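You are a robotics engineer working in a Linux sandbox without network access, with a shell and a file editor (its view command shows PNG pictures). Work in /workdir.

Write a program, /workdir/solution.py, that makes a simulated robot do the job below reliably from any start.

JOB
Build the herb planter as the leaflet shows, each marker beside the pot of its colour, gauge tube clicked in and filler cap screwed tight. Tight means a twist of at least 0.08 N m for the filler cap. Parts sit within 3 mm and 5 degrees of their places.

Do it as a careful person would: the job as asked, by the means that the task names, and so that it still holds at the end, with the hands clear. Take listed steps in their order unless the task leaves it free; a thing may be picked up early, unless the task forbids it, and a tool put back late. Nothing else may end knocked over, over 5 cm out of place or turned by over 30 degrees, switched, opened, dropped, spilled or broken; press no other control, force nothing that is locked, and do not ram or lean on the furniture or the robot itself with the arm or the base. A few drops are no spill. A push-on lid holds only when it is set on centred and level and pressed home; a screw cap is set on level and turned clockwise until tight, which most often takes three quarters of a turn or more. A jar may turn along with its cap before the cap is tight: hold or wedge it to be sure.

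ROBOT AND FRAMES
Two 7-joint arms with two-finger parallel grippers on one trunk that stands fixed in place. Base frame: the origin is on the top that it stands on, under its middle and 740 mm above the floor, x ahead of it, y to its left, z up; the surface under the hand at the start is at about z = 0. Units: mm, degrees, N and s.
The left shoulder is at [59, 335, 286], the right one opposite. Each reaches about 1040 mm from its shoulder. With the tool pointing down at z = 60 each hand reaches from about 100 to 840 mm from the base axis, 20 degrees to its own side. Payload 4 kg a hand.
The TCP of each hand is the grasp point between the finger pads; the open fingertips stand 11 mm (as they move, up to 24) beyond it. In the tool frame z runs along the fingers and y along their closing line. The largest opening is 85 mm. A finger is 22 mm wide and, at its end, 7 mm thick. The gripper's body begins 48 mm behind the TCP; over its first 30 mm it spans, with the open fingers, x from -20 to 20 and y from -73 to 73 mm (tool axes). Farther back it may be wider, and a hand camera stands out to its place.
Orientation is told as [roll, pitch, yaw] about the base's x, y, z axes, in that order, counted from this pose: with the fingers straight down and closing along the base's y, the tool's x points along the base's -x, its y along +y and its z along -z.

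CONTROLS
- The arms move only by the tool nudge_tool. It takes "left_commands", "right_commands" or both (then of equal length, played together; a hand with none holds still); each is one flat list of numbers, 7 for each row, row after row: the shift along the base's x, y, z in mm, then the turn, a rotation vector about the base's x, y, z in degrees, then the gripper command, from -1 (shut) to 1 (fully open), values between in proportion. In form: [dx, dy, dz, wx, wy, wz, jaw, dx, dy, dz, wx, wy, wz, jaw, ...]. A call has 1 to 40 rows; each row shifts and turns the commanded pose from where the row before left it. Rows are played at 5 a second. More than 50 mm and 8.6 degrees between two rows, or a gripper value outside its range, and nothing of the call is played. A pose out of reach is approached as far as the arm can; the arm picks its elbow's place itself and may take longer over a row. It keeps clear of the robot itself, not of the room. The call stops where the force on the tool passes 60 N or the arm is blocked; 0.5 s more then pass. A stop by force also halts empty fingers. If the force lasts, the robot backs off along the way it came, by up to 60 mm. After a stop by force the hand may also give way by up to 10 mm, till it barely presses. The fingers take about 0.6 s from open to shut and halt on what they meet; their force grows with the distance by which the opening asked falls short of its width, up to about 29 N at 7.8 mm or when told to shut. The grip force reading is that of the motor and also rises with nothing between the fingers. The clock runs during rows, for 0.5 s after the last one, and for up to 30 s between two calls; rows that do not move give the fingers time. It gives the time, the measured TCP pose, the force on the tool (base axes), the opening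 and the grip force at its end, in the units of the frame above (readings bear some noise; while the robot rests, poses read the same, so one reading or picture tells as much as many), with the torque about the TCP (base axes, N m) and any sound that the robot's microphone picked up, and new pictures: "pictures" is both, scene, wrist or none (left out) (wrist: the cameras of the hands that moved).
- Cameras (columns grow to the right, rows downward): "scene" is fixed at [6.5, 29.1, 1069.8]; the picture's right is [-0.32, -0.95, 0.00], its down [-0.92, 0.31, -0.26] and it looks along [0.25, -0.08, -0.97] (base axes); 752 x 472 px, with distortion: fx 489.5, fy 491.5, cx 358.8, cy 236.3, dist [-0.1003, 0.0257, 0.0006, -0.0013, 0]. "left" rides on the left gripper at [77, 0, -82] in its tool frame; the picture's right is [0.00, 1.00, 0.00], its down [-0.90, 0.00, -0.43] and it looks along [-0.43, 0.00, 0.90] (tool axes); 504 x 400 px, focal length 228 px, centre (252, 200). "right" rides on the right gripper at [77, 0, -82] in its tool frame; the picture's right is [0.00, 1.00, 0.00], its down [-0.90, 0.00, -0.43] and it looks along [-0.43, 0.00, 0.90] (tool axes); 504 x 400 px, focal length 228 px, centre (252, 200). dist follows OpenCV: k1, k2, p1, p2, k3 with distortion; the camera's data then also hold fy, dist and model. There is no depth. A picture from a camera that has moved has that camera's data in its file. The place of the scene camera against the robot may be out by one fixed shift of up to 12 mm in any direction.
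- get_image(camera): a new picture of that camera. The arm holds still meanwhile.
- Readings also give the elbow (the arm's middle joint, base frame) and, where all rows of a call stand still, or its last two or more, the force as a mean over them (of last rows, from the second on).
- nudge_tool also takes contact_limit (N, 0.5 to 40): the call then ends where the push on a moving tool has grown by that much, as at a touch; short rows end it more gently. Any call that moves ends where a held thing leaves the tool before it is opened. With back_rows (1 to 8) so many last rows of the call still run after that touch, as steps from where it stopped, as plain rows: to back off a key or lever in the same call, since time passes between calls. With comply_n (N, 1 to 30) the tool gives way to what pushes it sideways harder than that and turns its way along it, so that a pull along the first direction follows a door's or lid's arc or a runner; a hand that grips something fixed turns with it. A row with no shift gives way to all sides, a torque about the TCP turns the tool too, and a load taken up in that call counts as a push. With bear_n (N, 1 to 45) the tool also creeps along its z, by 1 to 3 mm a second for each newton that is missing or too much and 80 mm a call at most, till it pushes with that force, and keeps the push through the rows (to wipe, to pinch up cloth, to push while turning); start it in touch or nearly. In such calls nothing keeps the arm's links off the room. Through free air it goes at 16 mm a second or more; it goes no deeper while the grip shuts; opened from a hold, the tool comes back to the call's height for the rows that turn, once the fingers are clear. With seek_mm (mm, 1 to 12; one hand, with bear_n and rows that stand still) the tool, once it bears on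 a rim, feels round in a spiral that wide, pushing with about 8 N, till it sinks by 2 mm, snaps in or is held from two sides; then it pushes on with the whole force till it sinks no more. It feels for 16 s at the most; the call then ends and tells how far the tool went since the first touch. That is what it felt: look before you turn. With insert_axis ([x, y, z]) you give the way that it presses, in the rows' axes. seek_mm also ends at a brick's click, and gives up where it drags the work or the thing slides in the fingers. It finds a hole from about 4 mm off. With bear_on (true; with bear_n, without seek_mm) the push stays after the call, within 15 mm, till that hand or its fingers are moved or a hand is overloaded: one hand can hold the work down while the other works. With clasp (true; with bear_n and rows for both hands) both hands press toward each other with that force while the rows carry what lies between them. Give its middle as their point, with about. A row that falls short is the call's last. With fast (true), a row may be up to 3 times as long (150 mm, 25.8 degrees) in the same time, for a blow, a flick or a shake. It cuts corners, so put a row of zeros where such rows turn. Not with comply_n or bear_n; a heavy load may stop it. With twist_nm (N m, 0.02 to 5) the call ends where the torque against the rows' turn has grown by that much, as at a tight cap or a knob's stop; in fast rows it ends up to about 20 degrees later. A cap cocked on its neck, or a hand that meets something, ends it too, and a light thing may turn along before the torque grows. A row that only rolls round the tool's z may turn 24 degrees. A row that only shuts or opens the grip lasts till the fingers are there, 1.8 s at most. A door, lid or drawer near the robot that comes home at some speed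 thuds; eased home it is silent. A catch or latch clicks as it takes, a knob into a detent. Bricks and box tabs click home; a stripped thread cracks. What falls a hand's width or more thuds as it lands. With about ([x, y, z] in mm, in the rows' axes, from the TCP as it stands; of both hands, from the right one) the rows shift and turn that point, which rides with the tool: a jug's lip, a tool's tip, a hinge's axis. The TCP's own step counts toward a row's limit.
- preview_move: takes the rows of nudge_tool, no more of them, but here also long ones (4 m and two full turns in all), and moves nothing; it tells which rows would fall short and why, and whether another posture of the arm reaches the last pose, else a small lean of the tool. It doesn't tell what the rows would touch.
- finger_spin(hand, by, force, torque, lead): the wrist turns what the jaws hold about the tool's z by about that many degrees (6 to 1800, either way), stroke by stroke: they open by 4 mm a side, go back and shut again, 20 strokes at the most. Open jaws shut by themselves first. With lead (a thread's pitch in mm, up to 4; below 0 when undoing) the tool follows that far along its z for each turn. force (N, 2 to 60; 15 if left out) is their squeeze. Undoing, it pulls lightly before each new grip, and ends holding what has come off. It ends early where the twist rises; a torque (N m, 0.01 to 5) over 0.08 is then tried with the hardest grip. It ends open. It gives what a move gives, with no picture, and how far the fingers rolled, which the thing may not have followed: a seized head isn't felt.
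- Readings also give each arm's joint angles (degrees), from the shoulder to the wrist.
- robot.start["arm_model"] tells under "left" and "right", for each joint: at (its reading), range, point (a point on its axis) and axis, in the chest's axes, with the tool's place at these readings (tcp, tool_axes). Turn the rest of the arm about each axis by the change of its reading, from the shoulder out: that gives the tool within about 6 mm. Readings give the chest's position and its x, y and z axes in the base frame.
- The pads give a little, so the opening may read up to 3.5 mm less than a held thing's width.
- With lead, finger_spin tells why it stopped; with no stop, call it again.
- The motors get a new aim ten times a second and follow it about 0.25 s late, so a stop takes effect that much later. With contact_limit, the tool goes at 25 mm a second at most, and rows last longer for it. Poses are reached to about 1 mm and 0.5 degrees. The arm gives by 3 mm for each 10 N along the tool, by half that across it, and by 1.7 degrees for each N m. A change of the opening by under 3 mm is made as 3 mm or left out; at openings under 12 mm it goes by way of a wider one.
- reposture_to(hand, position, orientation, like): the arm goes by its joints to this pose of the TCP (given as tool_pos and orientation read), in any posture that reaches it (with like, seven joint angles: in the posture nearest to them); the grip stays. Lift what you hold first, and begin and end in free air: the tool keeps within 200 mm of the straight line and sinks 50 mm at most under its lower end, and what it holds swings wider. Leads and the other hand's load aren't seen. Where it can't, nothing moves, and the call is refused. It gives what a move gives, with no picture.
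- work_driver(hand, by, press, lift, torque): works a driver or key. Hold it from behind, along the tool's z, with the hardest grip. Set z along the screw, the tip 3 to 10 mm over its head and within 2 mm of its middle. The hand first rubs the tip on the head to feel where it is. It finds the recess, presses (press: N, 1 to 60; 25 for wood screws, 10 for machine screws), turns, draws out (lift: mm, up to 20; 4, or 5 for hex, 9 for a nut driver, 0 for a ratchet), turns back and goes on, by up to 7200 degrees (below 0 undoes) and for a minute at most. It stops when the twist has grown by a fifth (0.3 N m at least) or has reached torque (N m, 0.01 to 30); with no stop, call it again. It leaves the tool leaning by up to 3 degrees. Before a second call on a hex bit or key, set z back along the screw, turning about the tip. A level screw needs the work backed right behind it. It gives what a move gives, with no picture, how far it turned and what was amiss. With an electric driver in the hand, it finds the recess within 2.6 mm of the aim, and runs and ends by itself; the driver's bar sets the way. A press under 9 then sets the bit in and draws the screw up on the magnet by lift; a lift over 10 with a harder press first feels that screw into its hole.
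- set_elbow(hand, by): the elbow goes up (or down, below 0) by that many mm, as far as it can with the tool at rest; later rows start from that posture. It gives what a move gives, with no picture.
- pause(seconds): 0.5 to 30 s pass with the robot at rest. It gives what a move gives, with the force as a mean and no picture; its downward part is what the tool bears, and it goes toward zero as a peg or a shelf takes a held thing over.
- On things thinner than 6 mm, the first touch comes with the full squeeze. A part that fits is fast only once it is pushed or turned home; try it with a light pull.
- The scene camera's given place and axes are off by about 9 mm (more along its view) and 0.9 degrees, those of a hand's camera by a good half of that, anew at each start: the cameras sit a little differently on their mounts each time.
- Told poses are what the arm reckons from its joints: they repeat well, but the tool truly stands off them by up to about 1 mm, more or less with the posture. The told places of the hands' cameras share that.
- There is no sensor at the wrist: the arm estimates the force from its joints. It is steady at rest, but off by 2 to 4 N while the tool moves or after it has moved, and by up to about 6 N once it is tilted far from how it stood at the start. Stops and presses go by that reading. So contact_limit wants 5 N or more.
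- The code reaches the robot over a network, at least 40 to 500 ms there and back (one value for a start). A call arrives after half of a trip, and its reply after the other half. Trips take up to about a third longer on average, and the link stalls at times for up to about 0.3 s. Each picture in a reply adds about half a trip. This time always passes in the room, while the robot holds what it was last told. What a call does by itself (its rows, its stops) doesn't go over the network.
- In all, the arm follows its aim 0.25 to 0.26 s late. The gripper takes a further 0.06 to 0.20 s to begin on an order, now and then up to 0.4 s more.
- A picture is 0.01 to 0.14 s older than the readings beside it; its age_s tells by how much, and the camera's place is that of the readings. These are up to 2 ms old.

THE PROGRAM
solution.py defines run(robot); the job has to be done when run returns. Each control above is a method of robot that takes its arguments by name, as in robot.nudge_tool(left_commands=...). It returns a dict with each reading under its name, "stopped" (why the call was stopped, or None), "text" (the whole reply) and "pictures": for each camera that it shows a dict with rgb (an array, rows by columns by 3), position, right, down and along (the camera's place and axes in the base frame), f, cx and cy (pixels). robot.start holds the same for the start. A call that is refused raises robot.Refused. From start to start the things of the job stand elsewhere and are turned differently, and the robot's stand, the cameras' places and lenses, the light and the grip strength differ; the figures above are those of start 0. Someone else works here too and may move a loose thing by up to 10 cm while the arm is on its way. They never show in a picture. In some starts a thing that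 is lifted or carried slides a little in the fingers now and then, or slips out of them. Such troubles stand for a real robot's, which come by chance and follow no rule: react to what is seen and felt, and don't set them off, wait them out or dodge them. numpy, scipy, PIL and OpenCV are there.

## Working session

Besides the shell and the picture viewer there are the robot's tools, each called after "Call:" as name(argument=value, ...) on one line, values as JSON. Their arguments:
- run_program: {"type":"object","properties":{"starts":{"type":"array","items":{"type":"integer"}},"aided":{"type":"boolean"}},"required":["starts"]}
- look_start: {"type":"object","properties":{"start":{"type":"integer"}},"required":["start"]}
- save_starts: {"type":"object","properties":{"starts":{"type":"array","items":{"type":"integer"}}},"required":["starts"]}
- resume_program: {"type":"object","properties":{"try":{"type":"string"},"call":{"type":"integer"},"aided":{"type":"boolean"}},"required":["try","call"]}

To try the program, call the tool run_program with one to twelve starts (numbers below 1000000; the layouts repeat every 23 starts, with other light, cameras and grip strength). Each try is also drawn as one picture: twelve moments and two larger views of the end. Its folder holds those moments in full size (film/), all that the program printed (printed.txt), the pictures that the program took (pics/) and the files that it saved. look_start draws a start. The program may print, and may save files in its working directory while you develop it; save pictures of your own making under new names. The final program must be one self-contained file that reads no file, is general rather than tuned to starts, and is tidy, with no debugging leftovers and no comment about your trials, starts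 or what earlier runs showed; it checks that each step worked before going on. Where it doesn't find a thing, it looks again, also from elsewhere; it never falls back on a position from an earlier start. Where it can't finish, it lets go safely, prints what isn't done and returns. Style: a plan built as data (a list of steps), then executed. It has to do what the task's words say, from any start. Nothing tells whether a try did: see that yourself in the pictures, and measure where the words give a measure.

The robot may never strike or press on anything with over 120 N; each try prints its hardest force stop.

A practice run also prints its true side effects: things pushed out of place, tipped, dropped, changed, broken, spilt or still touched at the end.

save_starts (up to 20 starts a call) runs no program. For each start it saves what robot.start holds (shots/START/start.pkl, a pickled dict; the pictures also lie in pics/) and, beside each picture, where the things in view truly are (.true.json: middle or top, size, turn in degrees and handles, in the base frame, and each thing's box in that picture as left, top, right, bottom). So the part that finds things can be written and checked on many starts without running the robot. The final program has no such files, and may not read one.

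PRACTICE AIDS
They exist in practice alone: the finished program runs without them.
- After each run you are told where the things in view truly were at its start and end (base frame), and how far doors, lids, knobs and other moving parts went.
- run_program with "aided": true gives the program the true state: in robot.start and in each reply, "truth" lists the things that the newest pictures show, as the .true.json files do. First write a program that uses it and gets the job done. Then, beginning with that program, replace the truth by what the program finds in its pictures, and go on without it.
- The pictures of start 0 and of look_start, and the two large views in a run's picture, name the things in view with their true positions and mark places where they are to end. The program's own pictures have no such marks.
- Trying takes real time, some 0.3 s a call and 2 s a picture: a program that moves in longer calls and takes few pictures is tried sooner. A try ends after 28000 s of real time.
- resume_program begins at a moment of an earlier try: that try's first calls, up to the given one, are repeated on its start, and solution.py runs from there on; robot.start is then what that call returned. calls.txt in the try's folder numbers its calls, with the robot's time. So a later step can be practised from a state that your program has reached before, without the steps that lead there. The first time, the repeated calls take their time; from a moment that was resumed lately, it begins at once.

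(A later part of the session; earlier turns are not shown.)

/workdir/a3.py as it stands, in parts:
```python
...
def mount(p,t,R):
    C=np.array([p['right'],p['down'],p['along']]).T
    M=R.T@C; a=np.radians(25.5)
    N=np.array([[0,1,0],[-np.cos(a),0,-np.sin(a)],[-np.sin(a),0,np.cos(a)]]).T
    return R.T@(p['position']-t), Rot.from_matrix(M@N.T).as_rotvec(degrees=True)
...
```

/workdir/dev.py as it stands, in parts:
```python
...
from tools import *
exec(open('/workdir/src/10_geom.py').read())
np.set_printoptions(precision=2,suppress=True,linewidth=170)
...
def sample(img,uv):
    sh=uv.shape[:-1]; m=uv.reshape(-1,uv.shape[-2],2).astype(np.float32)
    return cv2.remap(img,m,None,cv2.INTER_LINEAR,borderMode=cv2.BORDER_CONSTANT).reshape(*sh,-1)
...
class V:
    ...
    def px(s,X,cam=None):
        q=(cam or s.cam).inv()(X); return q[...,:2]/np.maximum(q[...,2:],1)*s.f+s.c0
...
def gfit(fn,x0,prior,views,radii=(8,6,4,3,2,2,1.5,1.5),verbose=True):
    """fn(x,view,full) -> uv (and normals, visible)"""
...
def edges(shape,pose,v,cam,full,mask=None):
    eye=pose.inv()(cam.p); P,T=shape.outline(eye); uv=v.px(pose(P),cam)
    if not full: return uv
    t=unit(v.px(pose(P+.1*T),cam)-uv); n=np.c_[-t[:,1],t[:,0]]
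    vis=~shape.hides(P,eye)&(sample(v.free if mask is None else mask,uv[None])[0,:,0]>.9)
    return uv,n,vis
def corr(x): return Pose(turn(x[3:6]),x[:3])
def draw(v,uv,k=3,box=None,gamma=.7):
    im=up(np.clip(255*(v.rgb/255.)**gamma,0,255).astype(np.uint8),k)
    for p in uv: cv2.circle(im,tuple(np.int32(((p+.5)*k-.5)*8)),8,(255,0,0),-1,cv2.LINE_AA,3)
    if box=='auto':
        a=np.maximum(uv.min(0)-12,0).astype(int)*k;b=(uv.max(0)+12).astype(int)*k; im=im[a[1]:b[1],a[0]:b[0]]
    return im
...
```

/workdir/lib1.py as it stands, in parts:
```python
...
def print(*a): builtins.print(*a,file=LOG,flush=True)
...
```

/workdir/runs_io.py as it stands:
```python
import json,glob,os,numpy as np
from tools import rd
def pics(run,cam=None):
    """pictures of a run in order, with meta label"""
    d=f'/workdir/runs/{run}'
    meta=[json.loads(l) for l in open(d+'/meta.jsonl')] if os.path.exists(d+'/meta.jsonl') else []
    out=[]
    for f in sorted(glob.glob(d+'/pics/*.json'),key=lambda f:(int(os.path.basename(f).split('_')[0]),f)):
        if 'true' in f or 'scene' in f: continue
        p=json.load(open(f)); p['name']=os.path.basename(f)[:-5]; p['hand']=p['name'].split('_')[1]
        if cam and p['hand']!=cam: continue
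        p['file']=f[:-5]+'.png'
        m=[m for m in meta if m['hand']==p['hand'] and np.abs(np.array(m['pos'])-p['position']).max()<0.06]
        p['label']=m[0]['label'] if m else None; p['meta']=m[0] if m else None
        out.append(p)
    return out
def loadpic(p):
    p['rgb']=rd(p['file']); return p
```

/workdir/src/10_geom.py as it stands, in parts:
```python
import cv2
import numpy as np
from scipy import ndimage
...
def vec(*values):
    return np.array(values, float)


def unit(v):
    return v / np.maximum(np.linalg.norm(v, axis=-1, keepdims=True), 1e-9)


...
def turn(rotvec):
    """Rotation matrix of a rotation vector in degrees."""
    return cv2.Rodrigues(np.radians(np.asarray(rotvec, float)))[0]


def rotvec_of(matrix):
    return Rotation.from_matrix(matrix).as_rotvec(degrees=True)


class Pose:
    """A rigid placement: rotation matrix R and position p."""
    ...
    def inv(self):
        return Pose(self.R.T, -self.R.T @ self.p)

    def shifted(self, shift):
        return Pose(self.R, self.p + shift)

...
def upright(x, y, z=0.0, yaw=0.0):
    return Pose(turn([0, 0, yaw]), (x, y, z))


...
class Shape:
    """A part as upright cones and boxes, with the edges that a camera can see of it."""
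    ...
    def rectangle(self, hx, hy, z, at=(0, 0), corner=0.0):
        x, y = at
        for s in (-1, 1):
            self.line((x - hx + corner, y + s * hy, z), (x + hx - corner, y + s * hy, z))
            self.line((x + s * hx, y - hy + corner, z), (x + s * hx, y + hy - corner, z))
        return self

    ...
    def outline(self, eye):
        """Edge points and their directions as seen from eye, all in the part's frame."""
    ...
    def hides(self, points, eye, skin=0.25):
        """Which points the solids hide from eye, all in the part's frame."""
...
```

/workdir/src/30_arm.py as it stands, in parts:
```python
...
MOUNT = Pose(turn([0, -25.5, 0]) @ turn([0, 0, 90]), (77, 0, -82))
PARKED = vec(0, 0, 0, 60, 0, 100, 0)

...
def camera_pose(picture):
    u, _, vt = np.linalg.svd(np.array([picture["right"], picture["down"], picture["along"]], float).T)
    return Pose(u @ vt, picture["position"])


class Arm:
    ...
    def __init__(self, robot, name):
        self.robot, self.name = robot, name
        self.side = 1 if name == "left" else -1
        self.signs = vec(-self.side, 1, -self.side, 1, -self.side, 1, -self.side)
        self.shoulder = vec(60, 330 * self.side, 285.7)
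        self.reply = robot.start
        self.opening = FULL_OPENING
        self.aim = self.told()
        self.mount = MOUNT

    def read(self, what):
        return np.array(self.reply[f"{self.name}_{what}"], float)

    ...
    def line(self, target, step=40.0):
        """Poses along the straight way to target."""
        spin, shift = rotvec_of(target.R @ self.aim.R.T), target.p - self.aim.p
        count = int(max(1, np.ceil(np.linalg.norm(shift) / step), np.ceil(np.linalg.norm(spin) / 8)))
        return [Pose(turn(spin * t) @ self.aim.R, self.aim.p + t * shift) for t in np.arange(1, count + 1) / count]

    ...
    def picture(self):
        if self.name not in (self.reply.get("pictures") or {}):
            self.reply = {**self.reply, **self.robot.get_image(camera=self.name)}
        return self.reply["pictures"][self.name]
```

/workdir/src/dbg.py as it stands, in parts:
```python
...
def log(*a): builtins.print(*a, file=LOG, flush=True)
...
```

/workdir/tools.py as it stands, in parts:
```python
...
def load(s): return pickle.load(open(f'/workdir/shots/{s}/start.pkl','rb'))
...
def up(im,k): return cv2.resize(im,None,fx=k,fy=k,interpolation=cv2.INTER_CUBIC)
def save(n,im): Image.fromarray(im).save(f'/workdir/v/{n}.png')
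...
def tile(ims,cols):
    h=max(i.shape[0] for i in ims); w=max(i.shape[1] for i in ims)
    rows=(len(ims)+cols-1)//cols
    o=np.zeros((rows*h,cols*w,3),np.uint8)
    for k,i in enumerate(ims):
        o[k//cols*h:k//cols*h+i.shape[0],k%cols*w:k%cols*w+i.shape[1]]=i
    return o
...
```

Call:
resume_program(try="010_start0", call=125, aided=true)

```text
start 0: the program ran to its end; ended at 344 s after 20 calls; force stops 0; side effects: none; picture: runs/011_start0/film.png
truly, at the start (base frame, mm): planter tank middle [305.0, -188.0, 30.0], turned -90.0 degrees; planter deck middle [197.0, -535.0, 16.0], turned 8.0 degrees; wick middle [453.0, -386.0, 23.0], turned -138.0 degrees; green herb pot middle [358.0, -13.0, 36.0], turned -30.0 degrees; clear dome middle [221.0, 182.0, 29.0], turned 4.0 degrees; green marker middle [445.0, 70.0, 28.0], turned -3.0 degrees; wick middle [122.0, -226.0, 23.0], turned -168.0 degrees; purple herb pot middle [136.0, 125.0, 36.0], turned -27.0 degrees; clear dome middle [380.0, 299.0, 29.0], turned 30.0 degrees; purple marker middle [467.0, 209.0, 33.0], turned -90.0 degrees; wick middle [364.0, -363.0, 23.0], turned -104.0 degrees; yellow herb pot middle [112.0, -72.0, 36.0], turned -11.0 degrees; clear dome middle [554.0, 161.0, 29.0], turned 1.0 degrees; yellow marker middle [449.0, -41.0, 28.0], turned -2.0 degrees; wick middle [563.0, -534.0, 23.0], turned 101.0 degrees; orange herb pot middle [358.0, 115.0, 36.0], turned -37.0 degrees
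truly, at the end (base frame, mm): planter tank middle [307.0, -181.0, 30.0], turned -91.0 degrees; planter deck middle [307.0, -189.0, 69.0], turned -91.0 degrees; wick middle [348.0, -112.0, 27.0], turned -140.0 degrees; green herb pot middle [358.0, -13.0, 36.0], turned -30.0 degrees; clear dome middle [221.0, 182.0, 29.0], turned 4.0 degrees; green marker middle [445.0, 70.0, 28.0], turned -3.0 degrees; wick middle [122.0, -226.0, 23.0], turned -168.0 degrees; purple herb pot middle [136.0, 125.0, 36.0], turned -27.0 degrees; clear dome middle [380.0, 299.0, 29.0], turned 30.0 degrees; purple marker middle [467.0, 209.0, 33.0], turned -90.0 degrees; wick middle [347.0, -192.0, 27.0], turned -104.0 degrees; yellow herb pot middle [112.0, -72.0, 36.0], turned -11.0 degrees; clear dome middle [554.0, 161.0, 29.0], turned 1.0 degrees; yellow marker middle [449.0, -41.0, 28.0], turned -2.0 degrees; wick middle [280.0, -224.0, 10.0], turned 21.0 degrees; orange herb pot middle [358.0, 115.0, 36.0], turned -37.0 degrees
```

```bash
cd /workdir && cat runs/011*/log.txt | cut -c1-200 | grep -v "planter tank"
```

```text
bear t 306.5 pos [ 265.6 -266.4   87.4] ori [  0.    0.  -62.9] F [ 0.6 -2.6  8. ] T [ 0.34 -0.09  0.1 ] w 40.4 gf 29.2 | 
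roll t 308.4 pos [ 265.6 -266.2   87.5] ori [  0.    0.  -72.9] F [ 0.6 -1.9  5.9] T [ 0.32 -0.09  0.24] w 40.4 gf 28.2 | 
      truth planter deck [306.0, -189.0, 69.0] [ 0.8  1.2 69. ] -90.0 0 [230.0, 176.0, 32.0]
roll t 310.4 pos [ 265.5 -266.1   87.4] ori [  0.    0.1 -82.7] F [ 0.6 -1.8  6.3] T [0.2  0.09 0.16] w 40.4 gf 29.0 | 
      truth planter deck [307.0, -189.0, 69.0] [ 0.8  2.2 69. ] -91.0 0 [230.0, 176.0, 32.0]
roll t 312.5 pos [ 265.5 -266.4   87.4] ori [  0.    0.  -92.7] F [-0.1 -1.5  6.2] T [ 0.3  -0.12  0.24] w 40.4 gf 28.6 | 
      truth planter deck [307.0, -189.0, 69.0] [ 0.8  2.2 69. ] -91.0 0 [230.0, 176.0, 32.0]
roll t 314.4 pos [ 265.5 -266.3   87.5] ori [   0.     0.1 -103.1] F [-0.4 -2.1  3.3] T [ 0.23 -0.25  0.28] w 40.4 gf 28.7 | 
      truth planter deck [307.0, -189.0, 69.0] [ 0.8  2.2 69. ] -91.0 0 [230.0, 176.0, 32.0]
roll t 316.3 pos [ 265.5 -266.2   87.5] ori [   0.     0.  -113.1] F [ 0.2 -1.3  5.6] T [ 0.28 -0.31  0.18] w 40.4 gf 28.8 | 
      truth planter deck [307.0, -189.0, 69.0] [ 0.8  2.2 69. ] -91.0 0 [230.0, 176.0, 32.0]
roll t 318.2 pos [ 265.6 -266.    87.5] ori [   0.     0.1 -122.8] F [ 0.6 -1.2  7.6] T [0.21 0.06 0.24] w 40.4 gf 28.5 | 
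      truth planter deck [307.0, -189.0, 69.0] [ 0.8  2.2 69. ] -91.0 0 [230.0, 176.0, 32.0]
roll t 320.3 pos [ 265.6 -266.3   87.5] ori [   0.     0.1 -133.1] F [0.  0.6 6.9] T [0.07 0.09 0.1 ] w 40.4 gf 28.5 | 
      truth planter deck [307.0, -189.0, 69.0] [ 0.8  2.2 69. ] -91.0 0 [230.0, 176.0, 32.0]
roll t 322.2 pos [ 265.6 -266.1   87.5] ori [   0.     0.  -142.9] F [ 1.6 -1.7  5.1] T [ 0.36 -0.04  0.05] w 40.4 gf 28.7 | 
      truth planter deck [307.0, -189.0, 69.0] [ 0.8  2.2 69. ] -91.0 0 [230.0, 176.0, 32.0]
roll t 324.2 pos [ 265.6 -266.1   87.5] ori [   0.     0.1 -153. ] F [0.5 0.4 4. ] T [0.39 0.04 0.12] w 40.4 gf 28.9 | 
      truth planter deck [307.0, -189.0, 69.0] [ 0.8  2.2 69. ] -91.0 0 [230.0, 176.0, 32.0]
roll t 326.4 pos [ 265.7 -266.3   87.4] ori [   0.     0.1 -162.7] F [-1.  -1.4  6.9] T [ 0.37 -0.27  0.29] w 40.4 gf 29.0 | 
      truth planter deck [307.0, -189.0, 69.0] [ 0.8  2.2 69. ] -91.0 0 [230.0, 176.0, 32.0]
roll t 328.3 pos [ 265.7 -266.2   87.5] ori [   0.     0.  -172.7] F [ 0.3 -0.3  8.4] T [ 0.1  -0.04  0.23] w 40.4 gf 29.1 | 
      truth planter deck [307.0, -189.0, 69.0] [ 0.8  2.2 69. ] -91.0 0 [230.0, 176.0, 32.0]
roll t 330.3 pos [ 265.8 -266.2   87.5] ori [ -0.1   0.1 178. ] F [2.1 1.1 4.6] T [0.02 0.22 0.72] w 40.4 gf 28.7 | 
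      truth planter deck [307.0, -189.0, 69.0] [ 0.8  2.2 69. ] -91.0 0 [230.0, 176.0, 32.0]
roll t 332.2 pos [ 266.  -266.3   87.4] ori [  0.    0.1 167.4] F [-1.  -1.6  8.3] T [ 0.23 -0.23  0.41] w 40.8 gf 29.3 | 
      truth planter deck [307.0, -189.0, 69.0] [ 0.8  2.2 69. ] -91.0 0 [230.0, 176.0, 32.0]
roll t 334.2 pos [ 266.1 -266.5   87.5] ori [  0.    0.  157.6] F [ 0.4 -1.5  4.5] T [0.33 0.05 0.43] w 40.4 gf 28.8 | 
      truth planter deck [307.0, -189.0, 69.0] [ 0.8  2.2 69. ] -91.0 0 [230.0, 176.0, 32.0]
roll t 336.1 pos [ 265.9 -266.6   87.4] ori [  0.    0.1 147.4] F [ 1.  -0.6  5.9] T [ 0.25 -0.12  0.46] w 40.8 gf 28.8 | 
      truth planter deck [307.0, -189.0, 69.0] [ 0.8  2.2 69. ] -91.0 0 [230.0, 176.0, 32.0]
roll t 338.1 pos [ 266.  -266.9   87.5] ori [  0.    0.1 137.3] F [-0.6 -1.8  3.5] T [0.23 0.02 0.13] w 40.4 gf 28.9 | 
      truth planter deck [307.0, -189.0, 69.0] [ 0.8  2.2 69. ] -91.0 0 [230.0, 176.0, 32.0]
roll t 340.1 pos [ 265.7 -266.9   87.4] ori [  0.    0.1 127.9] F [-0.9 -0.2  7.3] T [ 0.09 -0.05  0.63] w 40.8 gf 29.2 | 
      truth planter deck [307.0, -189.0, 69.0] [ 0.8  2.2 69. ] -91.0 0 [230.0, 176.0, 32.0]
open t 342.0 pos [ 265.7 -267.1   87.4] ori [  0.    0.1 128. ] F [ 0.1  0.5 -2. ] T [ 0.05 -0.09  0.14] w 53.6 gf 0.2 | 
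```

```bash
cd /workdir && cat > b1.py <<'E'
from dev import *
from runs_io import *
def leaf(g):
    s=Shape(8); w,h=g
    s.line((0,-w,0),(0,w,0)).line((0,-w,h),(0,w,h)).line((0,-w,0),(0,-w,h)).line((0,w,0),(0,w,h)); return s
def table(g):
    return Shape(20).rectangle(g[0],g[1],0)
ims=[]
for st,y in ((7,-200),(17,90),(2,-205),(9,-185)):
    vs=[V(loadpic(p)) for p in pics(f'008_start{st}') if p['label']=='park']
    def fn(x,v,full): return edges(leaf(x[5:7]),Pose(turn([0,0,x[3]])@turn([0,x[4],0]),x[:3]),v,v.told,full)
    x,sd=gfit(fn,[512,y,2,0,30,210,297],[20,30,2,5,5,10,10],vs,(14,12,10,8,6,4,3,2,2),verbose=False)
    def fn2(x,v,full): return edges(table(x[3:5]),upright(x[0],x[1],0,x[2]),v,v.told,full)
    t,sd=gfit(fn2,[330,y+15,0,400,600],[20,30,2,10,10],vs,(14,12,10,8,6,4,3,2,2),verbose=False)
    print(st,x,t)
    if st in (7,17): ims+=[draw(v,np.vstack([fn(x,v,False),fn2(t,v,False)]),1) for v in vs]
save('a',tile(ims,4))
E
python3 b1.py
```

```text
7 [ 498.15 -194.08    3.5    -3.39   27.86  208.62  317.01] [ 335.69 -186.36    0.29  407.47  597.77]
17 [546.56 122.35  -2.74   1.33  30.15 212.3  270.38] [334.71 109.69   0.04 407.1  599.27]
2 [ 540.97 -201.04    2.57   -0.82   29.79  210.57  275.87] [ 326.96 -195.57   -0.12  414.25  608.26]
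9 [ 540.28 -187.89    5.53   -0.05   29.68  212.47  269.11] [ 329.52 -185.51   -0.42  407.34  596.52]
```

View /workdir/v/a.png

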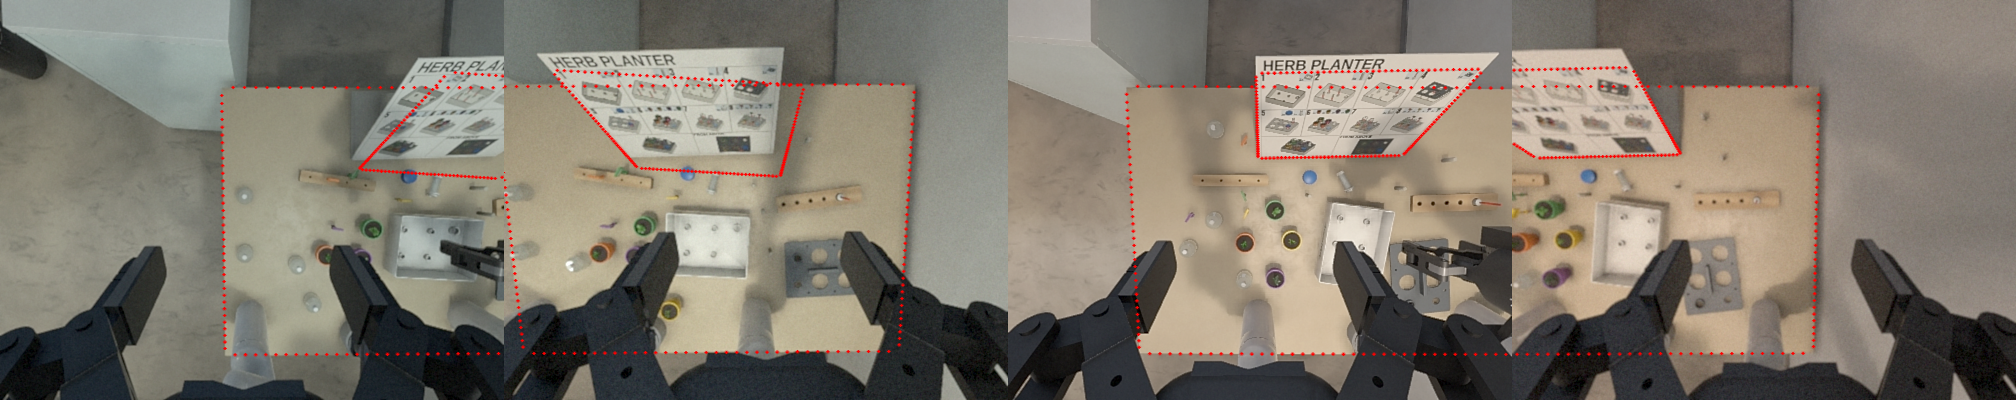

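```bash
cd /workdir && cat > b2.py <<'E'
from dev import *
from runs_io import *
def feats(rgb):
    f=np.log(cv2.GaussianBlur(rgb.astype(np.float32),(0,0),.8)+6)
    return np.dstack([f[...,0]-f[...,2],f[...,1]-(f[...,0]+f[...,2])/2,f.mean(2)])
ims=[]
for st in (0,4,7,17):
  for hand in ('left','right'):
    P=[loadpic(p) for p in pics(f'007_start{st}',hand) if p['label']=='survey']
    ref=[]
    for p in P:
        v=V(p); g=np.mgrid[100:480:10,-400:300:10].reshape(2,-1).T; uv=v.px(np.c_[g,0*g[:,0]])
        ok=sample(v.free,uv[None])[0,:,0]>.9; ref.append(sample(feats(p['rgb']),uv[None])[0][ok])
    ref=np.median(np.vstack(ref),0); print(st,hand,ref)
    p=P[4 if hand=='left' else 5]; F=feats(p['rgb'])-ref
    if (st,hand) in ((0,'left'),(4,'right'),(17,'right'),(7,'left')):
        ims+=[p['rgb'][:260],np.clip(128+np.dstack([F[...,0]]*3)*500,0,255).astype(np.uint8)[:260],np.clip(128+np.dstack([F[...,1]]*3)*800,0,255).astype(np.uint8)[:260]]
save('a',tile(ims,3))
E
python3 b2.py
```

```text
0 left [0.34 0.06 5.2 ]
0 right [0.39 0.06 5.  ]
4 left [0.43 0.05 4.88]
4 right [0.42 0.06 4.82]
7 left [0.2  0.09 4.88]
7 right [0.28 0.07 4.77]
17 left [0.34 0.03 4.94]
17 right [0.4  0.02 4.94]
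```

View /workdir/v/a.png

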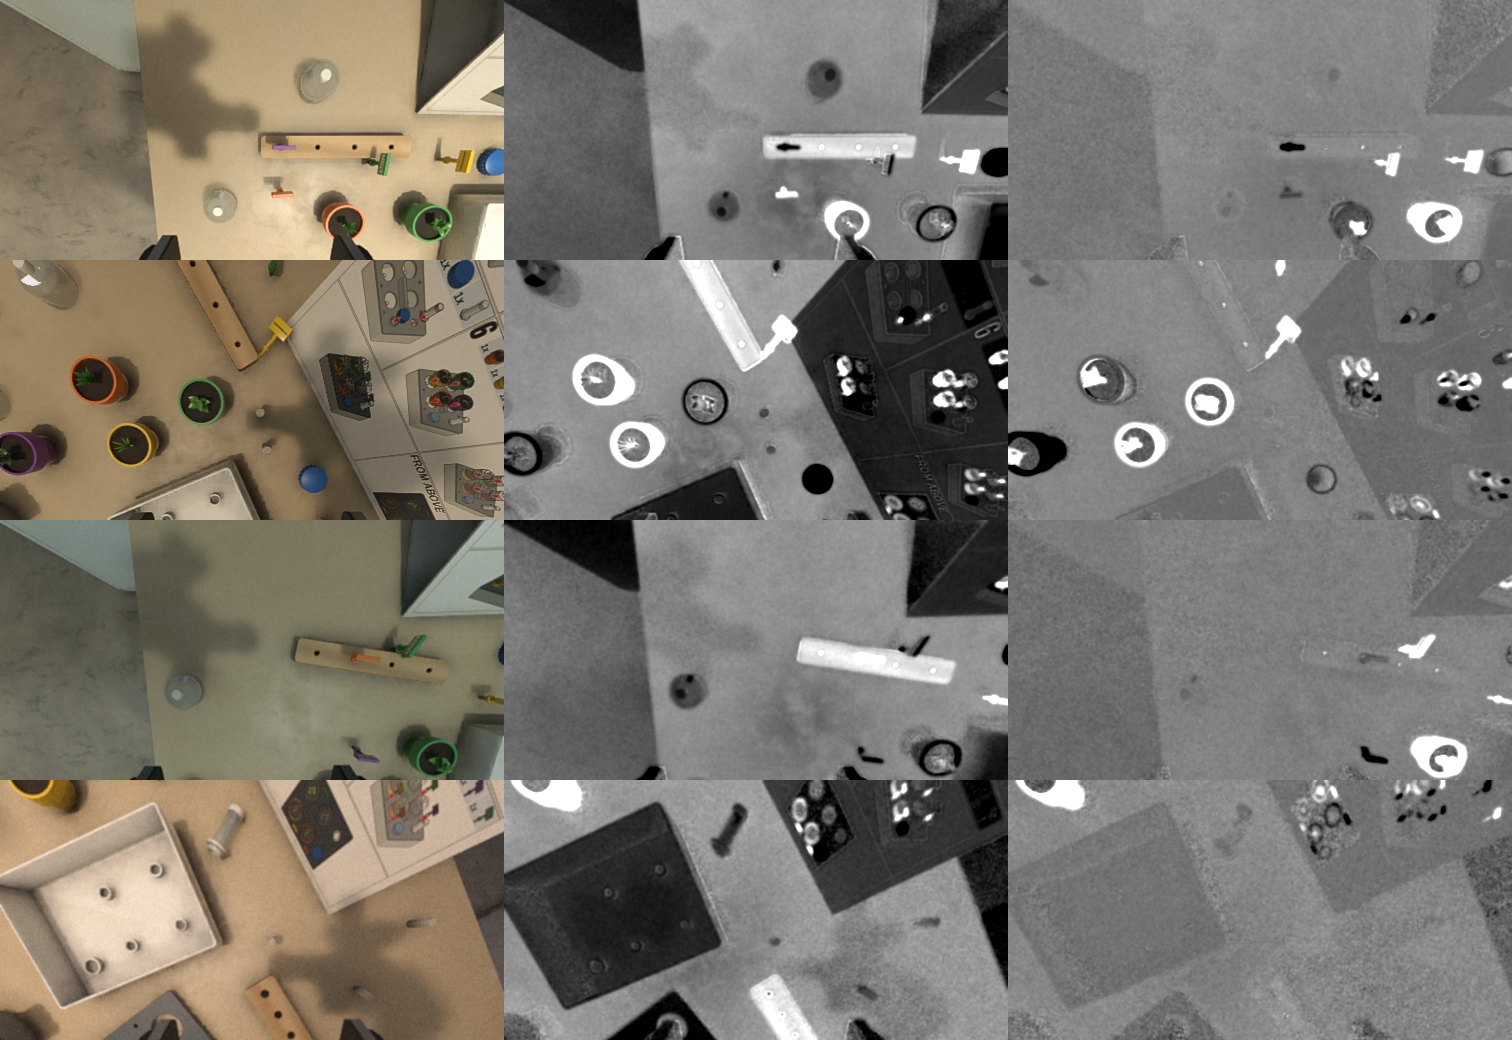

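```bash
cd /workdir && cat > src/35_hand.py <<'E'


# ---------------------------------------------------------------- hand

def fingertip(opening):
    """How far the fingertips stand beyond the TCP."""
    return 11 + 54 * (np.sqrt(1 - ((opening / 2 - 5.1) / 57.15) ** 2) - 0.756)


def hand_pieces(opening):
    """The gripper as frustums along the tool's z; each end is (z, x from, x to, y from, y to)."""
    tip, half = fingertip(opening), opening / 2
    finger = [((tip, -11, 11, half, half + 7), (tip - 7, -11, 11, half, half + 7)),
              ((tip - 7, -11, 11, half, half + 12), (tip - 42, -13, 13, half, half + 15)),
              ((tip - 42, -18, 18, max(half - 4, 1), half + 24), (tip - 55, -18, 18, max(half - 8, 1), half + 34)),
              ((tip - 55, -18, 18, max(half - 8, 1), half + 34), (-72, -20, 20, 5, 72)),
              ((-72, -20, 20, 0, 72), (-95, -20, 20, 0, 60))]
    mirrored = [tuple((z, x0, x1, -y1, -y0) for z, x0, x1, y0, y1 in ends) for ends in finger]
    return finger + mirrored + [((-70, -32, 32, -40, 40), (-160, -40, 40, -42, 42))]


CAMERA_BODY = ((-72, 35, 98, -48, 48), (-135, 35, 112, -48, 48))


@functools.lru_cache(None)
def hand_points(opening):
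    """Points all over the gripper and its camera, in the tool's frame."""
    points = []
    for ends in hand_pieces(opening) + [CAMERA_BODY]:
        step = 7 if ends[0][0] > -30 else 14
        for z, x0, x1, y0, y1 in np.linspace(*ends, int((ends[0][0] - ends[1][0]) / step / 1.5) + 2):
            xs, ys = np.meshgrid(np.linspace(x0, x1, int((x1 - x0) / step) + 2), np.linspace(y0, y1, int((y1 - y0) / step) + 2))
            points.append(np.c_[xs.ravel(), ys.ravel(), np.full(xs.size, z)])
    return np.vstack(points)
E
cat > src/40_sight.py <<'E'


# ---------------------------------------------------------------- pictures

EDGE_BINS = 8


def sample(image, uv):
    grid = uv.reshape(-1, uv.shape[-2], 2).astype(np.float32)
    return cv2.remap(image, grid, None, cv2.INTER_LINEAR, borderMode=cv2.BORDER_CONSTANT).reshape(*uv.shape[:-1], -1)


def ramp(x, low, high):
    return np.clip((x - low) / (high - low), 0, 1)


class View:
    """One picture of a hand's camera, with its edges and colours."""

    def __init__(self, arm, picture):
        self.arm, self.opening = arm, arm.width
        self.tool = camera_pose(picture) @ MOUNT.inv()
        self.focal, self.centre = picture["f"], vec(picture["cx"] - 0.5, picture["cy"] - 0.5)
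        self.rgb = np.asarray(picture["rgb"], np.float32)
        red, green, blue = cv2.split(cv2.GaussianBlur(self.rgb / vec(1.18, 1.03, 0.84).astype(np.float32), (0, 0), 0.7))
        light = (red + green + blue) / 3
        planes = np.dstack([light, red - blue, 1.3 * green - 0.65 * (red + blue)])
        self.gx, self.gy = cv2.Sobel(planes, cv2.CV_32F, 1, 0) / 8, cv2.Sobel(planes, cv2.CV_32F, 0, 1) / 8
        level = cv2.GaussianBlur(light, (0, 0), 3) + 40
        grain = np.median((np.sqrt((self.gx ** 2 + self.gy ** 2).sum(2)) / level)[:220])
        self.faint = level * max(0.012, 1.6 * grain)
        self.cache = {}

    @property
    def camera(self):
        return self.tool @ self.arm.mount

    def pixels(self, local):
        return local[..., :2] / np.maximum(local[..., 2:], 1) * self.focal + self.centre

    def project(self, points):
        return self.pixels(self.camera.inv()(points))

    def cached(self, key, make):
        if key not in self.cache:
            self.cache[key] = make()
        return self.cache[key]

    @property
    def clear(self):
        """1 where the picture is not covered by the hand's own fingers."""
        def make():
            mask = np.zeros(self.rgb.shape[:2], np.uint8)
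            for ends in hand_pieces(self.opening):
                corners = [(x, y, max(z, -100)) for z, x0, x1, y0, y1 in ends for x in (x0, x1) for y in (y0, y1)]
                uv = np.clip(self.pixels(self.arm.mount.inv()(corners)), -3000, 3000)
                cv2.fillConvexPoly(mask, cv2.convexHull(np.int32(uv)), 1)
            mask = 1 - cv2.dilate(mask, np.ones((7, 7) if self.arm.calibrated else (45, 45), np.uint8))
            mask[:3] = mask[-3:] = mask[:, :3] = mask[:, -3:] = 0
            return mask
        return self.cached(("clear", self.arm.calibrated), make)

    def lookup(self, local):
        """Rows and columns of points in the camera's frame; those outside land on the border."""
        uv = np.rint(self.pixels(local))
        height, width = self.rgb.shape[:2]
        return np.clip(uv[..., 1], 0, height - 1).astype(int), np.clip(uv[..., 0], 0, width - 1).astype(int)

    def shows(self, points):
        return self.clear[self.lookup(self.camera.inv()(points))] > 0

    def edge_maps(self, slack):
        """For each direction, how surely an edge runs within slack pixels."""
        def make():
            xx, yy, xy = (self.gx ** 2).sum(2), (self.gy ** 2).sum(2), (self.gx * self.gy).sum(2)
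            power = np.hypot(xx - yy, 2 * xy) + 1e-6
            sure = 255 * power / (power + 2 * self.faint ** 2)
            disc = cv2.getStructuringElement(cv2.MORPH_ELLIPSE, (2 * slack + 1,) * 2)
            aligned = [ramp(((xx - yy) * np.cos(a) + 2 * xy * np.sin(a)) / power, 0.5, 0.9)
                       for a in np.arange(EDGE_BINS) * 2 * np.pi / EDGE_BINS]
            return np.array([cv2.dilate(np.uint8(sure * part), disc) for part in aligned])
        return self.cached(("edges", slack), make)

    def chroma(self):
        """Warmth (red against blue) and greenness of each pixel."""
        def make():
            red, green, blue = cv2.split(np.log(cv2.GaussianBlur(self.rgb, (0, 0), 0.8) + 6))
            return np.dstack([red - blue, green - (red + blue) / 2])
        return self.cached("chroma", make)

    def nearest_edges(self, uv, normals, radius):
        """For each pixel, the way along its normal to the likeliest edge, and how sure that edge is."""
        steps = np.arange(-radius - 1, radius + 1.01, 0.5)
        probes = uv[:, None] + steps[None, :, None] * normals[:, None]
        gx, gy = sample(self.gx, probes), sample(self.gy, probes)
        nx, ny = normals[:, None, :1], normals[:, None, 1:]
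        across, along = np.linalg.norm(gx * nx + gy * ny, axis=2), np.linalg.norm(gx * ny - gy * nx, axis=2)
        strength = np.maximum(across - along, 0)[:, 1:-1] / (sample(self.faint, uv[None])[0] + 1e-3)
        sure = strength ** 2 / (strength ** 2 + 1) * ((across[:, 1:-1] >= across[:, :-2]) & (across[:, 1:-1] > across[:, 2:]))
        best = (sure * (1 + 0.1 * np.minimum(strength, 5)) * np.exp(-(steps[1:-1] / radius) ** 2)).argmax(1)
        rows = np.arange(len(uv))
        a, b, c = across[rows, best], across[rows, best + 1], across[rows, best + 2]
        return steps[best + 1] + 0.25 * np.clip((a - c) / np.minimum(a - 2 * b + c, -1e-6), -1, 1), sure[rows, best]


# ---------------------------------------------------------------- fitting shapes to pictures

def seen_outline(shape, pose, view, blockers=()):
    """The edge points of a shape that the camera faces, in the camera's frame, and their normals in the picture."""
    camera = view.camera
    eye = pose.inv()(camera.p)
    points, tangents = shape.outline(eye)
    keep = ~shape.hides(points, eye)
    for other, placed in blockers:
        keep &= ~other.hides((placed.inv() @ pose)(points), placed.inv()(camera.p), skin=-1.0)
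    local = camera.inv() @ pose
    points, tangents = local(points[keep]), tangents[keep] @ local.R.T
    run = unit(tangents[:, :2] - points[:, :2] * tangents[:, 2:] / np.maximum(points[:, 2:], 1))
    return points, np.c_[-run[:, 1], run[:, 0]]


def edge_terms(shape, pose, view, radius, blockers):
    """Pixel gaps between a shape's edges and the picture's, their weights, and how they change with the points."""
    points, normals = seen_outline(shape, pose, view, blockers)
    keep = view.clear[view.lookup(points)] > 0
    points, normals = points[keep], normals[keep]
    if not len(points):
        return points, points, np.zeros(0), np.zeros(0)
    gaps, weights = view.nearest_edges(view.pixels(points), normals, radius)
    slopes = view.focal / points[:, 2:] * np.c_[normals, -(normals * points[:, :2]).sum(1) / points[:, 2]]
    return points, slopes, gaps, weights


def robust_step(slopes, gaps, weights, radius, offset, spread):
    """The change of the unknowns that closes the gaps best, given how far they already are from their prior."""
    step = np.zeros(len(spread))
    for _ in range(5):
        weighted = slopes * (weights / (1 + ((gaps - slopes @ step) / (0.4 * radius)) ** 2) ** 2)[:, None]
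        step = np.linalg.solve(slopes.T @ weighted + np.diag(spread ** -2.0), weighted.T @ gaps - offset / spread ** 2)
    return step


def nudged(pose, change, pivot, axes):
    """A pose turned about its own point pivot and shifted; change is in mm and degrees along axes."""
    spin = turn(axes @ change[3:])
    return Pose(spin @ pose.R, pose(pivot) + axes @ change[:3] - spin @ pose.R @ pivot)


def refine(shape, pose, views, spread, radii=(5, 3, 2, 1.5, 1.5), blockers=(), axes=np.eye(3), pivot=np.zeros(3)):
    """Fit a shape's pose to the pictures' edges. Gives the pose and the share of its edges that were found."""
    spread, offset, support = np.maximum(vec(*spread), 1e-3), np.zeros(6), 0.0
    for radius in radii:
        rows, gaps, weights = [], [], []
        for view in views:
            points, slopes, gap, weight = edge_terms(shape, pose, view, radius, blockers)
            camera = view.camera
            slopes = slopes @ camera.R.T
            rows.append(np.c_[slopes @ axes, np.radians(np.cross(camera(points) - pose(pivot), slopes)) @ axes])
            gaps.append(gap)
            weights.append(weight)
        rows, gaps, weights = np.vstack(rows), np.concatenate(gaps), np.concatenate(weights)
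        step = robust_step(rows, gaps, weights, radius, offset, spread)
        pose, offset = nudged(pose, step, pivot, axes), offset + step
        support = float((weights * np.exp(-((gaps - rows @ step) / 1.3) ** 2)).sum() / (len(gaps) + 8))
    return pose, support


def calibrate(arm, shape, pose, views):
    """Fit the camera's seat on its hand, and with it a shape that stands on the table, to pictures from all round."""
    spread, offset = vec(8, 8, 1e-3, 1e-3, 1e-3, 3, 6, 6, 6, 0.7, 0.7, 0.7), np.zeros(12)
    for radius in (8, 6, 4, 3, 2, 2, 1.5, 1.5):
        rows, gaps, weights = [], [], []
        for view in views:
            points, slopes, gap, weight = edge_terms(shape, pose, view, radius, ())
            camera = view.camera
            outer = slopes @ camera.R.T
            rows.append(np.c_[outer, np.radians(np.cross(camera(points) - pose.p, outer)),
                              -slopes, -np.radians(np.cross(points, slopes))])
            gaps.append(gap)
            weights.append(weight)
        step = robust_step(np.vstack(rows), np.concatenate(gaps), np.concatenate(weights), radius, offset, spread)
        pose, offset = nudged(pose, step[:6], np.zeros(3), np.eye(3)), offset + step
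        arm.mount = arm.mount @ Pose(turn(step[9:]), step[6:9])
    return pose


def edge_scores(shape, pose, shifts, views, step):
    """How well the pictures' edges bear out a shape at each of the shifts from pose, which lie step mm apart."""
    total, count = np.zeros(len(shifts)), np.zeros(len(shifts))
    tiles = np.floor(shifts[:, :2] / 100) @ (1, 1000)
    for tile in np.unique(tiles):
        inside = np.nonzero(tiles == tile)[0]
        middle = shifts[inside].mean(0)
        for view in views:
            points, normals = seen_outline(shape, pose.shifted(middle), view)
            thin = slice(None, None, len(points) // 90 + 1)
            points, normals = points[thin], normals[thin]
            depth = np.median(points[:, 2])
            if depth < 40:
                continue
            bins = np.rint(np.arctan2(normals[:, 1], normals[:, 0]) * EDGE_BINS / np.pi).astype(int) % EDGE_BINS
            rows, columns = view.lookup(points[None] + ((shifts[inside] - middle) @ view.camera.R)[:, None])
            shown = view.clear[rows, columns]
            slack = int(min(0.55 * step * view.focal / depth, 5))
            total[inside] += (view.edge_maps(slack)[bins, rows, columns] * shown).sum(1) / (255 * len(points))
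            count[inside] += shown.mean(1)
    return total / (count + 0.25)


def grid(x0, x1, y0, y1, step):
    xs, ys = np.meshgrid(np.arange(x0, x1 + 1e-6, step), np.arange(y0, y1 + 1e-6, step))
    return np.c_[xs.ravel(), ys.ravel(), np.zeros(xs.size)]
E
python3 - <<'E'
s=open('/workdir/src/10_geom.py').read()
s=s.replace("import cv2\n","import functools\nimport itertools\n\nimport cv2\n",1)
open('/workdir/src/10_geom.py','w').write(s)
s=open('/workdir/src/30_arm.py').read()
s=s.replace("        self.mount = MOUNT\n","        self.mount, self.calibrated, self.tint = MOUNT, False, None\n").replace("PARKED = vec(0, 0, 0, 60, 0, 100, 0)","PARKED = vec(0, 0, 0, 55, 0, 105, 0)")
open('/workdir/src/30_arm.py','w').write(s)
E
cat > off.py <<'E'
# offline access to the program's modules
from tools import *
from runs_io import *
import glob,os,sys,time
for _f in sorted(glob.glob('/workdir/src/[1-8]*.py')): exec(compile(open(_f).read(),_f,'exec'))
np.set_printoptions(precision=2,suppress=True,linewidth=190)
class FakeArm:
    def __init__(s,name,corr=None):
        s.name=name; s.mount=MOUNT; s.calibrated=False; s.width=85.; s.tint=None
        if corr is not None: s.mount=MOUNT@Pose(turn(corr[3:]),corr[:3]); s.calibrated=True
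def mkview(arm,p,width=None):
    if 'rgb' not in p: loadpic(p)
    arm.width=width if width is not None else (p.get('meta') or {}).get('width',85.)
    v=View(arm,p); v.p=p; return v
def seat(arm):
    d=MOUNT.inv()@arm.mount; return np.r_[d.p,rotvec_of(d.R)]
def show(v,items,k=2,gamma=.7,crop=None,mask=False,blockers=()):
    im=np.clip(255*(v.rgb/255.)**gamma,0,255).astype(np.uint8)
    if mask: im=im.copy(); im[cv2.morphologyEx(v.clear,cv2.MORPH_GRADIENT,np.ones((2,2),np.uint8))>0]=(0,255,0)
    im=up(im,k); alluv=[]
    for shape,pose in items:
        P,n=seen_outline(shape,pose,v,blockers); uv=v.pixels(P[P[:,2]>20]); alluv.append(uv)
        for p in uv:
            if abs(p).max()<2000: cv2.circle(im,tuple(np.int32(((p+.5)*k-.5)*8)),6 if k<3 else 8,(255,0,0),-1,cv2.LINE_AA,3)
    if crop:
        uv=np.vstack(alluv); c=(uv.min(0)+uv.max(0))/2
        im=cv2.getRectSubPix(im,(int(crop*k),int(crop*k)),tuple(((c+.5)*k).astype(float)))
    return im
def LP(run,n): return pickle.load(open(f'/workdir/runs/{run}/{n}.pkl','rb'))
E
python3 -c "
from off import *
R=FakeArm('right',vec(4.75,3.55,4.8,-0.43,0,0.24))
P=[p for p in pics('009_start0') if p['label']]
vs=[mkview(R,P[i]) for i in (0,5,10)]+[mkview(R,LP('004_start0','tank1'),85.)]
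save('a',tile([show(v,[],1,.5,mask=True) for v in vs],2)); print(len(hand_points(20)))
"
```

```text
1355
```

View /workdir/v/a.png

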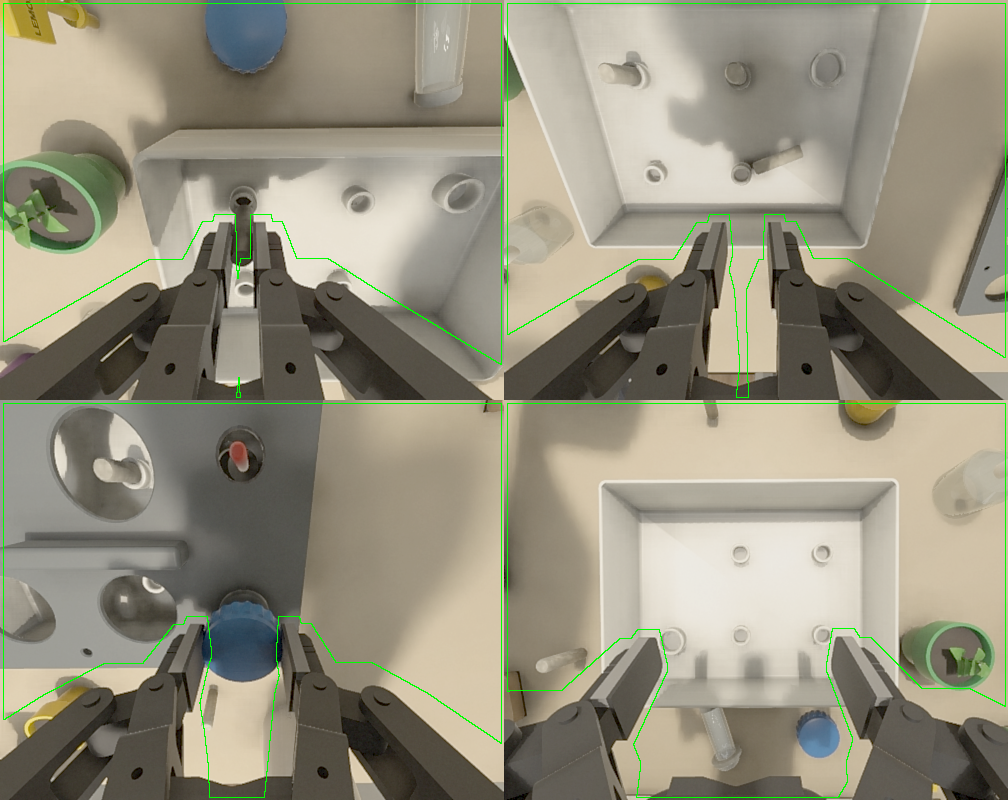

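```bash
cd /workdir && sed -i 's/mask\[:3\] = mask\[-3:\] = mask/mask[:3] = mask[-36:] = mask/' src/40_sight.py && python3 -c "
from off import *
P=[loadpic(p) for p in pics('009_start0') if p['label']]
def c(im,x,y,w,g=.7): return cv2.resize(np.uint8(255*(im[y-w:y+w,x-w:x+w]/255.)**g),(330,330),interpolation=cv2.INTER_CUBIC)
d=[LP('006_start0',os.path.basename(f)[:-4]) for f in sorted(glob.glob('runs/006_start0/deck_side*.pkl'))]
t=[LP('006_start0',os.path.basename(f)[:-4]) for f in sorted(glob.glob('runs/006_start0/tube_side*.pkl'))]
print(len(d),len(t))
ims=[c(P[0]['rgb'],358,200,28),c(P[0]['rgb'],456,192,36),c(P[0]['rgb'],243,210,36),c(P[8]['rgb'],345,66,60,.5)]
top=tile(ims,4)
g=lambda im: np.uint8(255*(im/255.)**.6)
bot=np.hstack([up(g(d[0]['rgb'][20:230,60:456]),2),up(g(t[0]['rgb'][40:250,120:384]),2)])
save('a',np.vstack([top,bot[:,:1320]]))
"
```

```text
1 2
```

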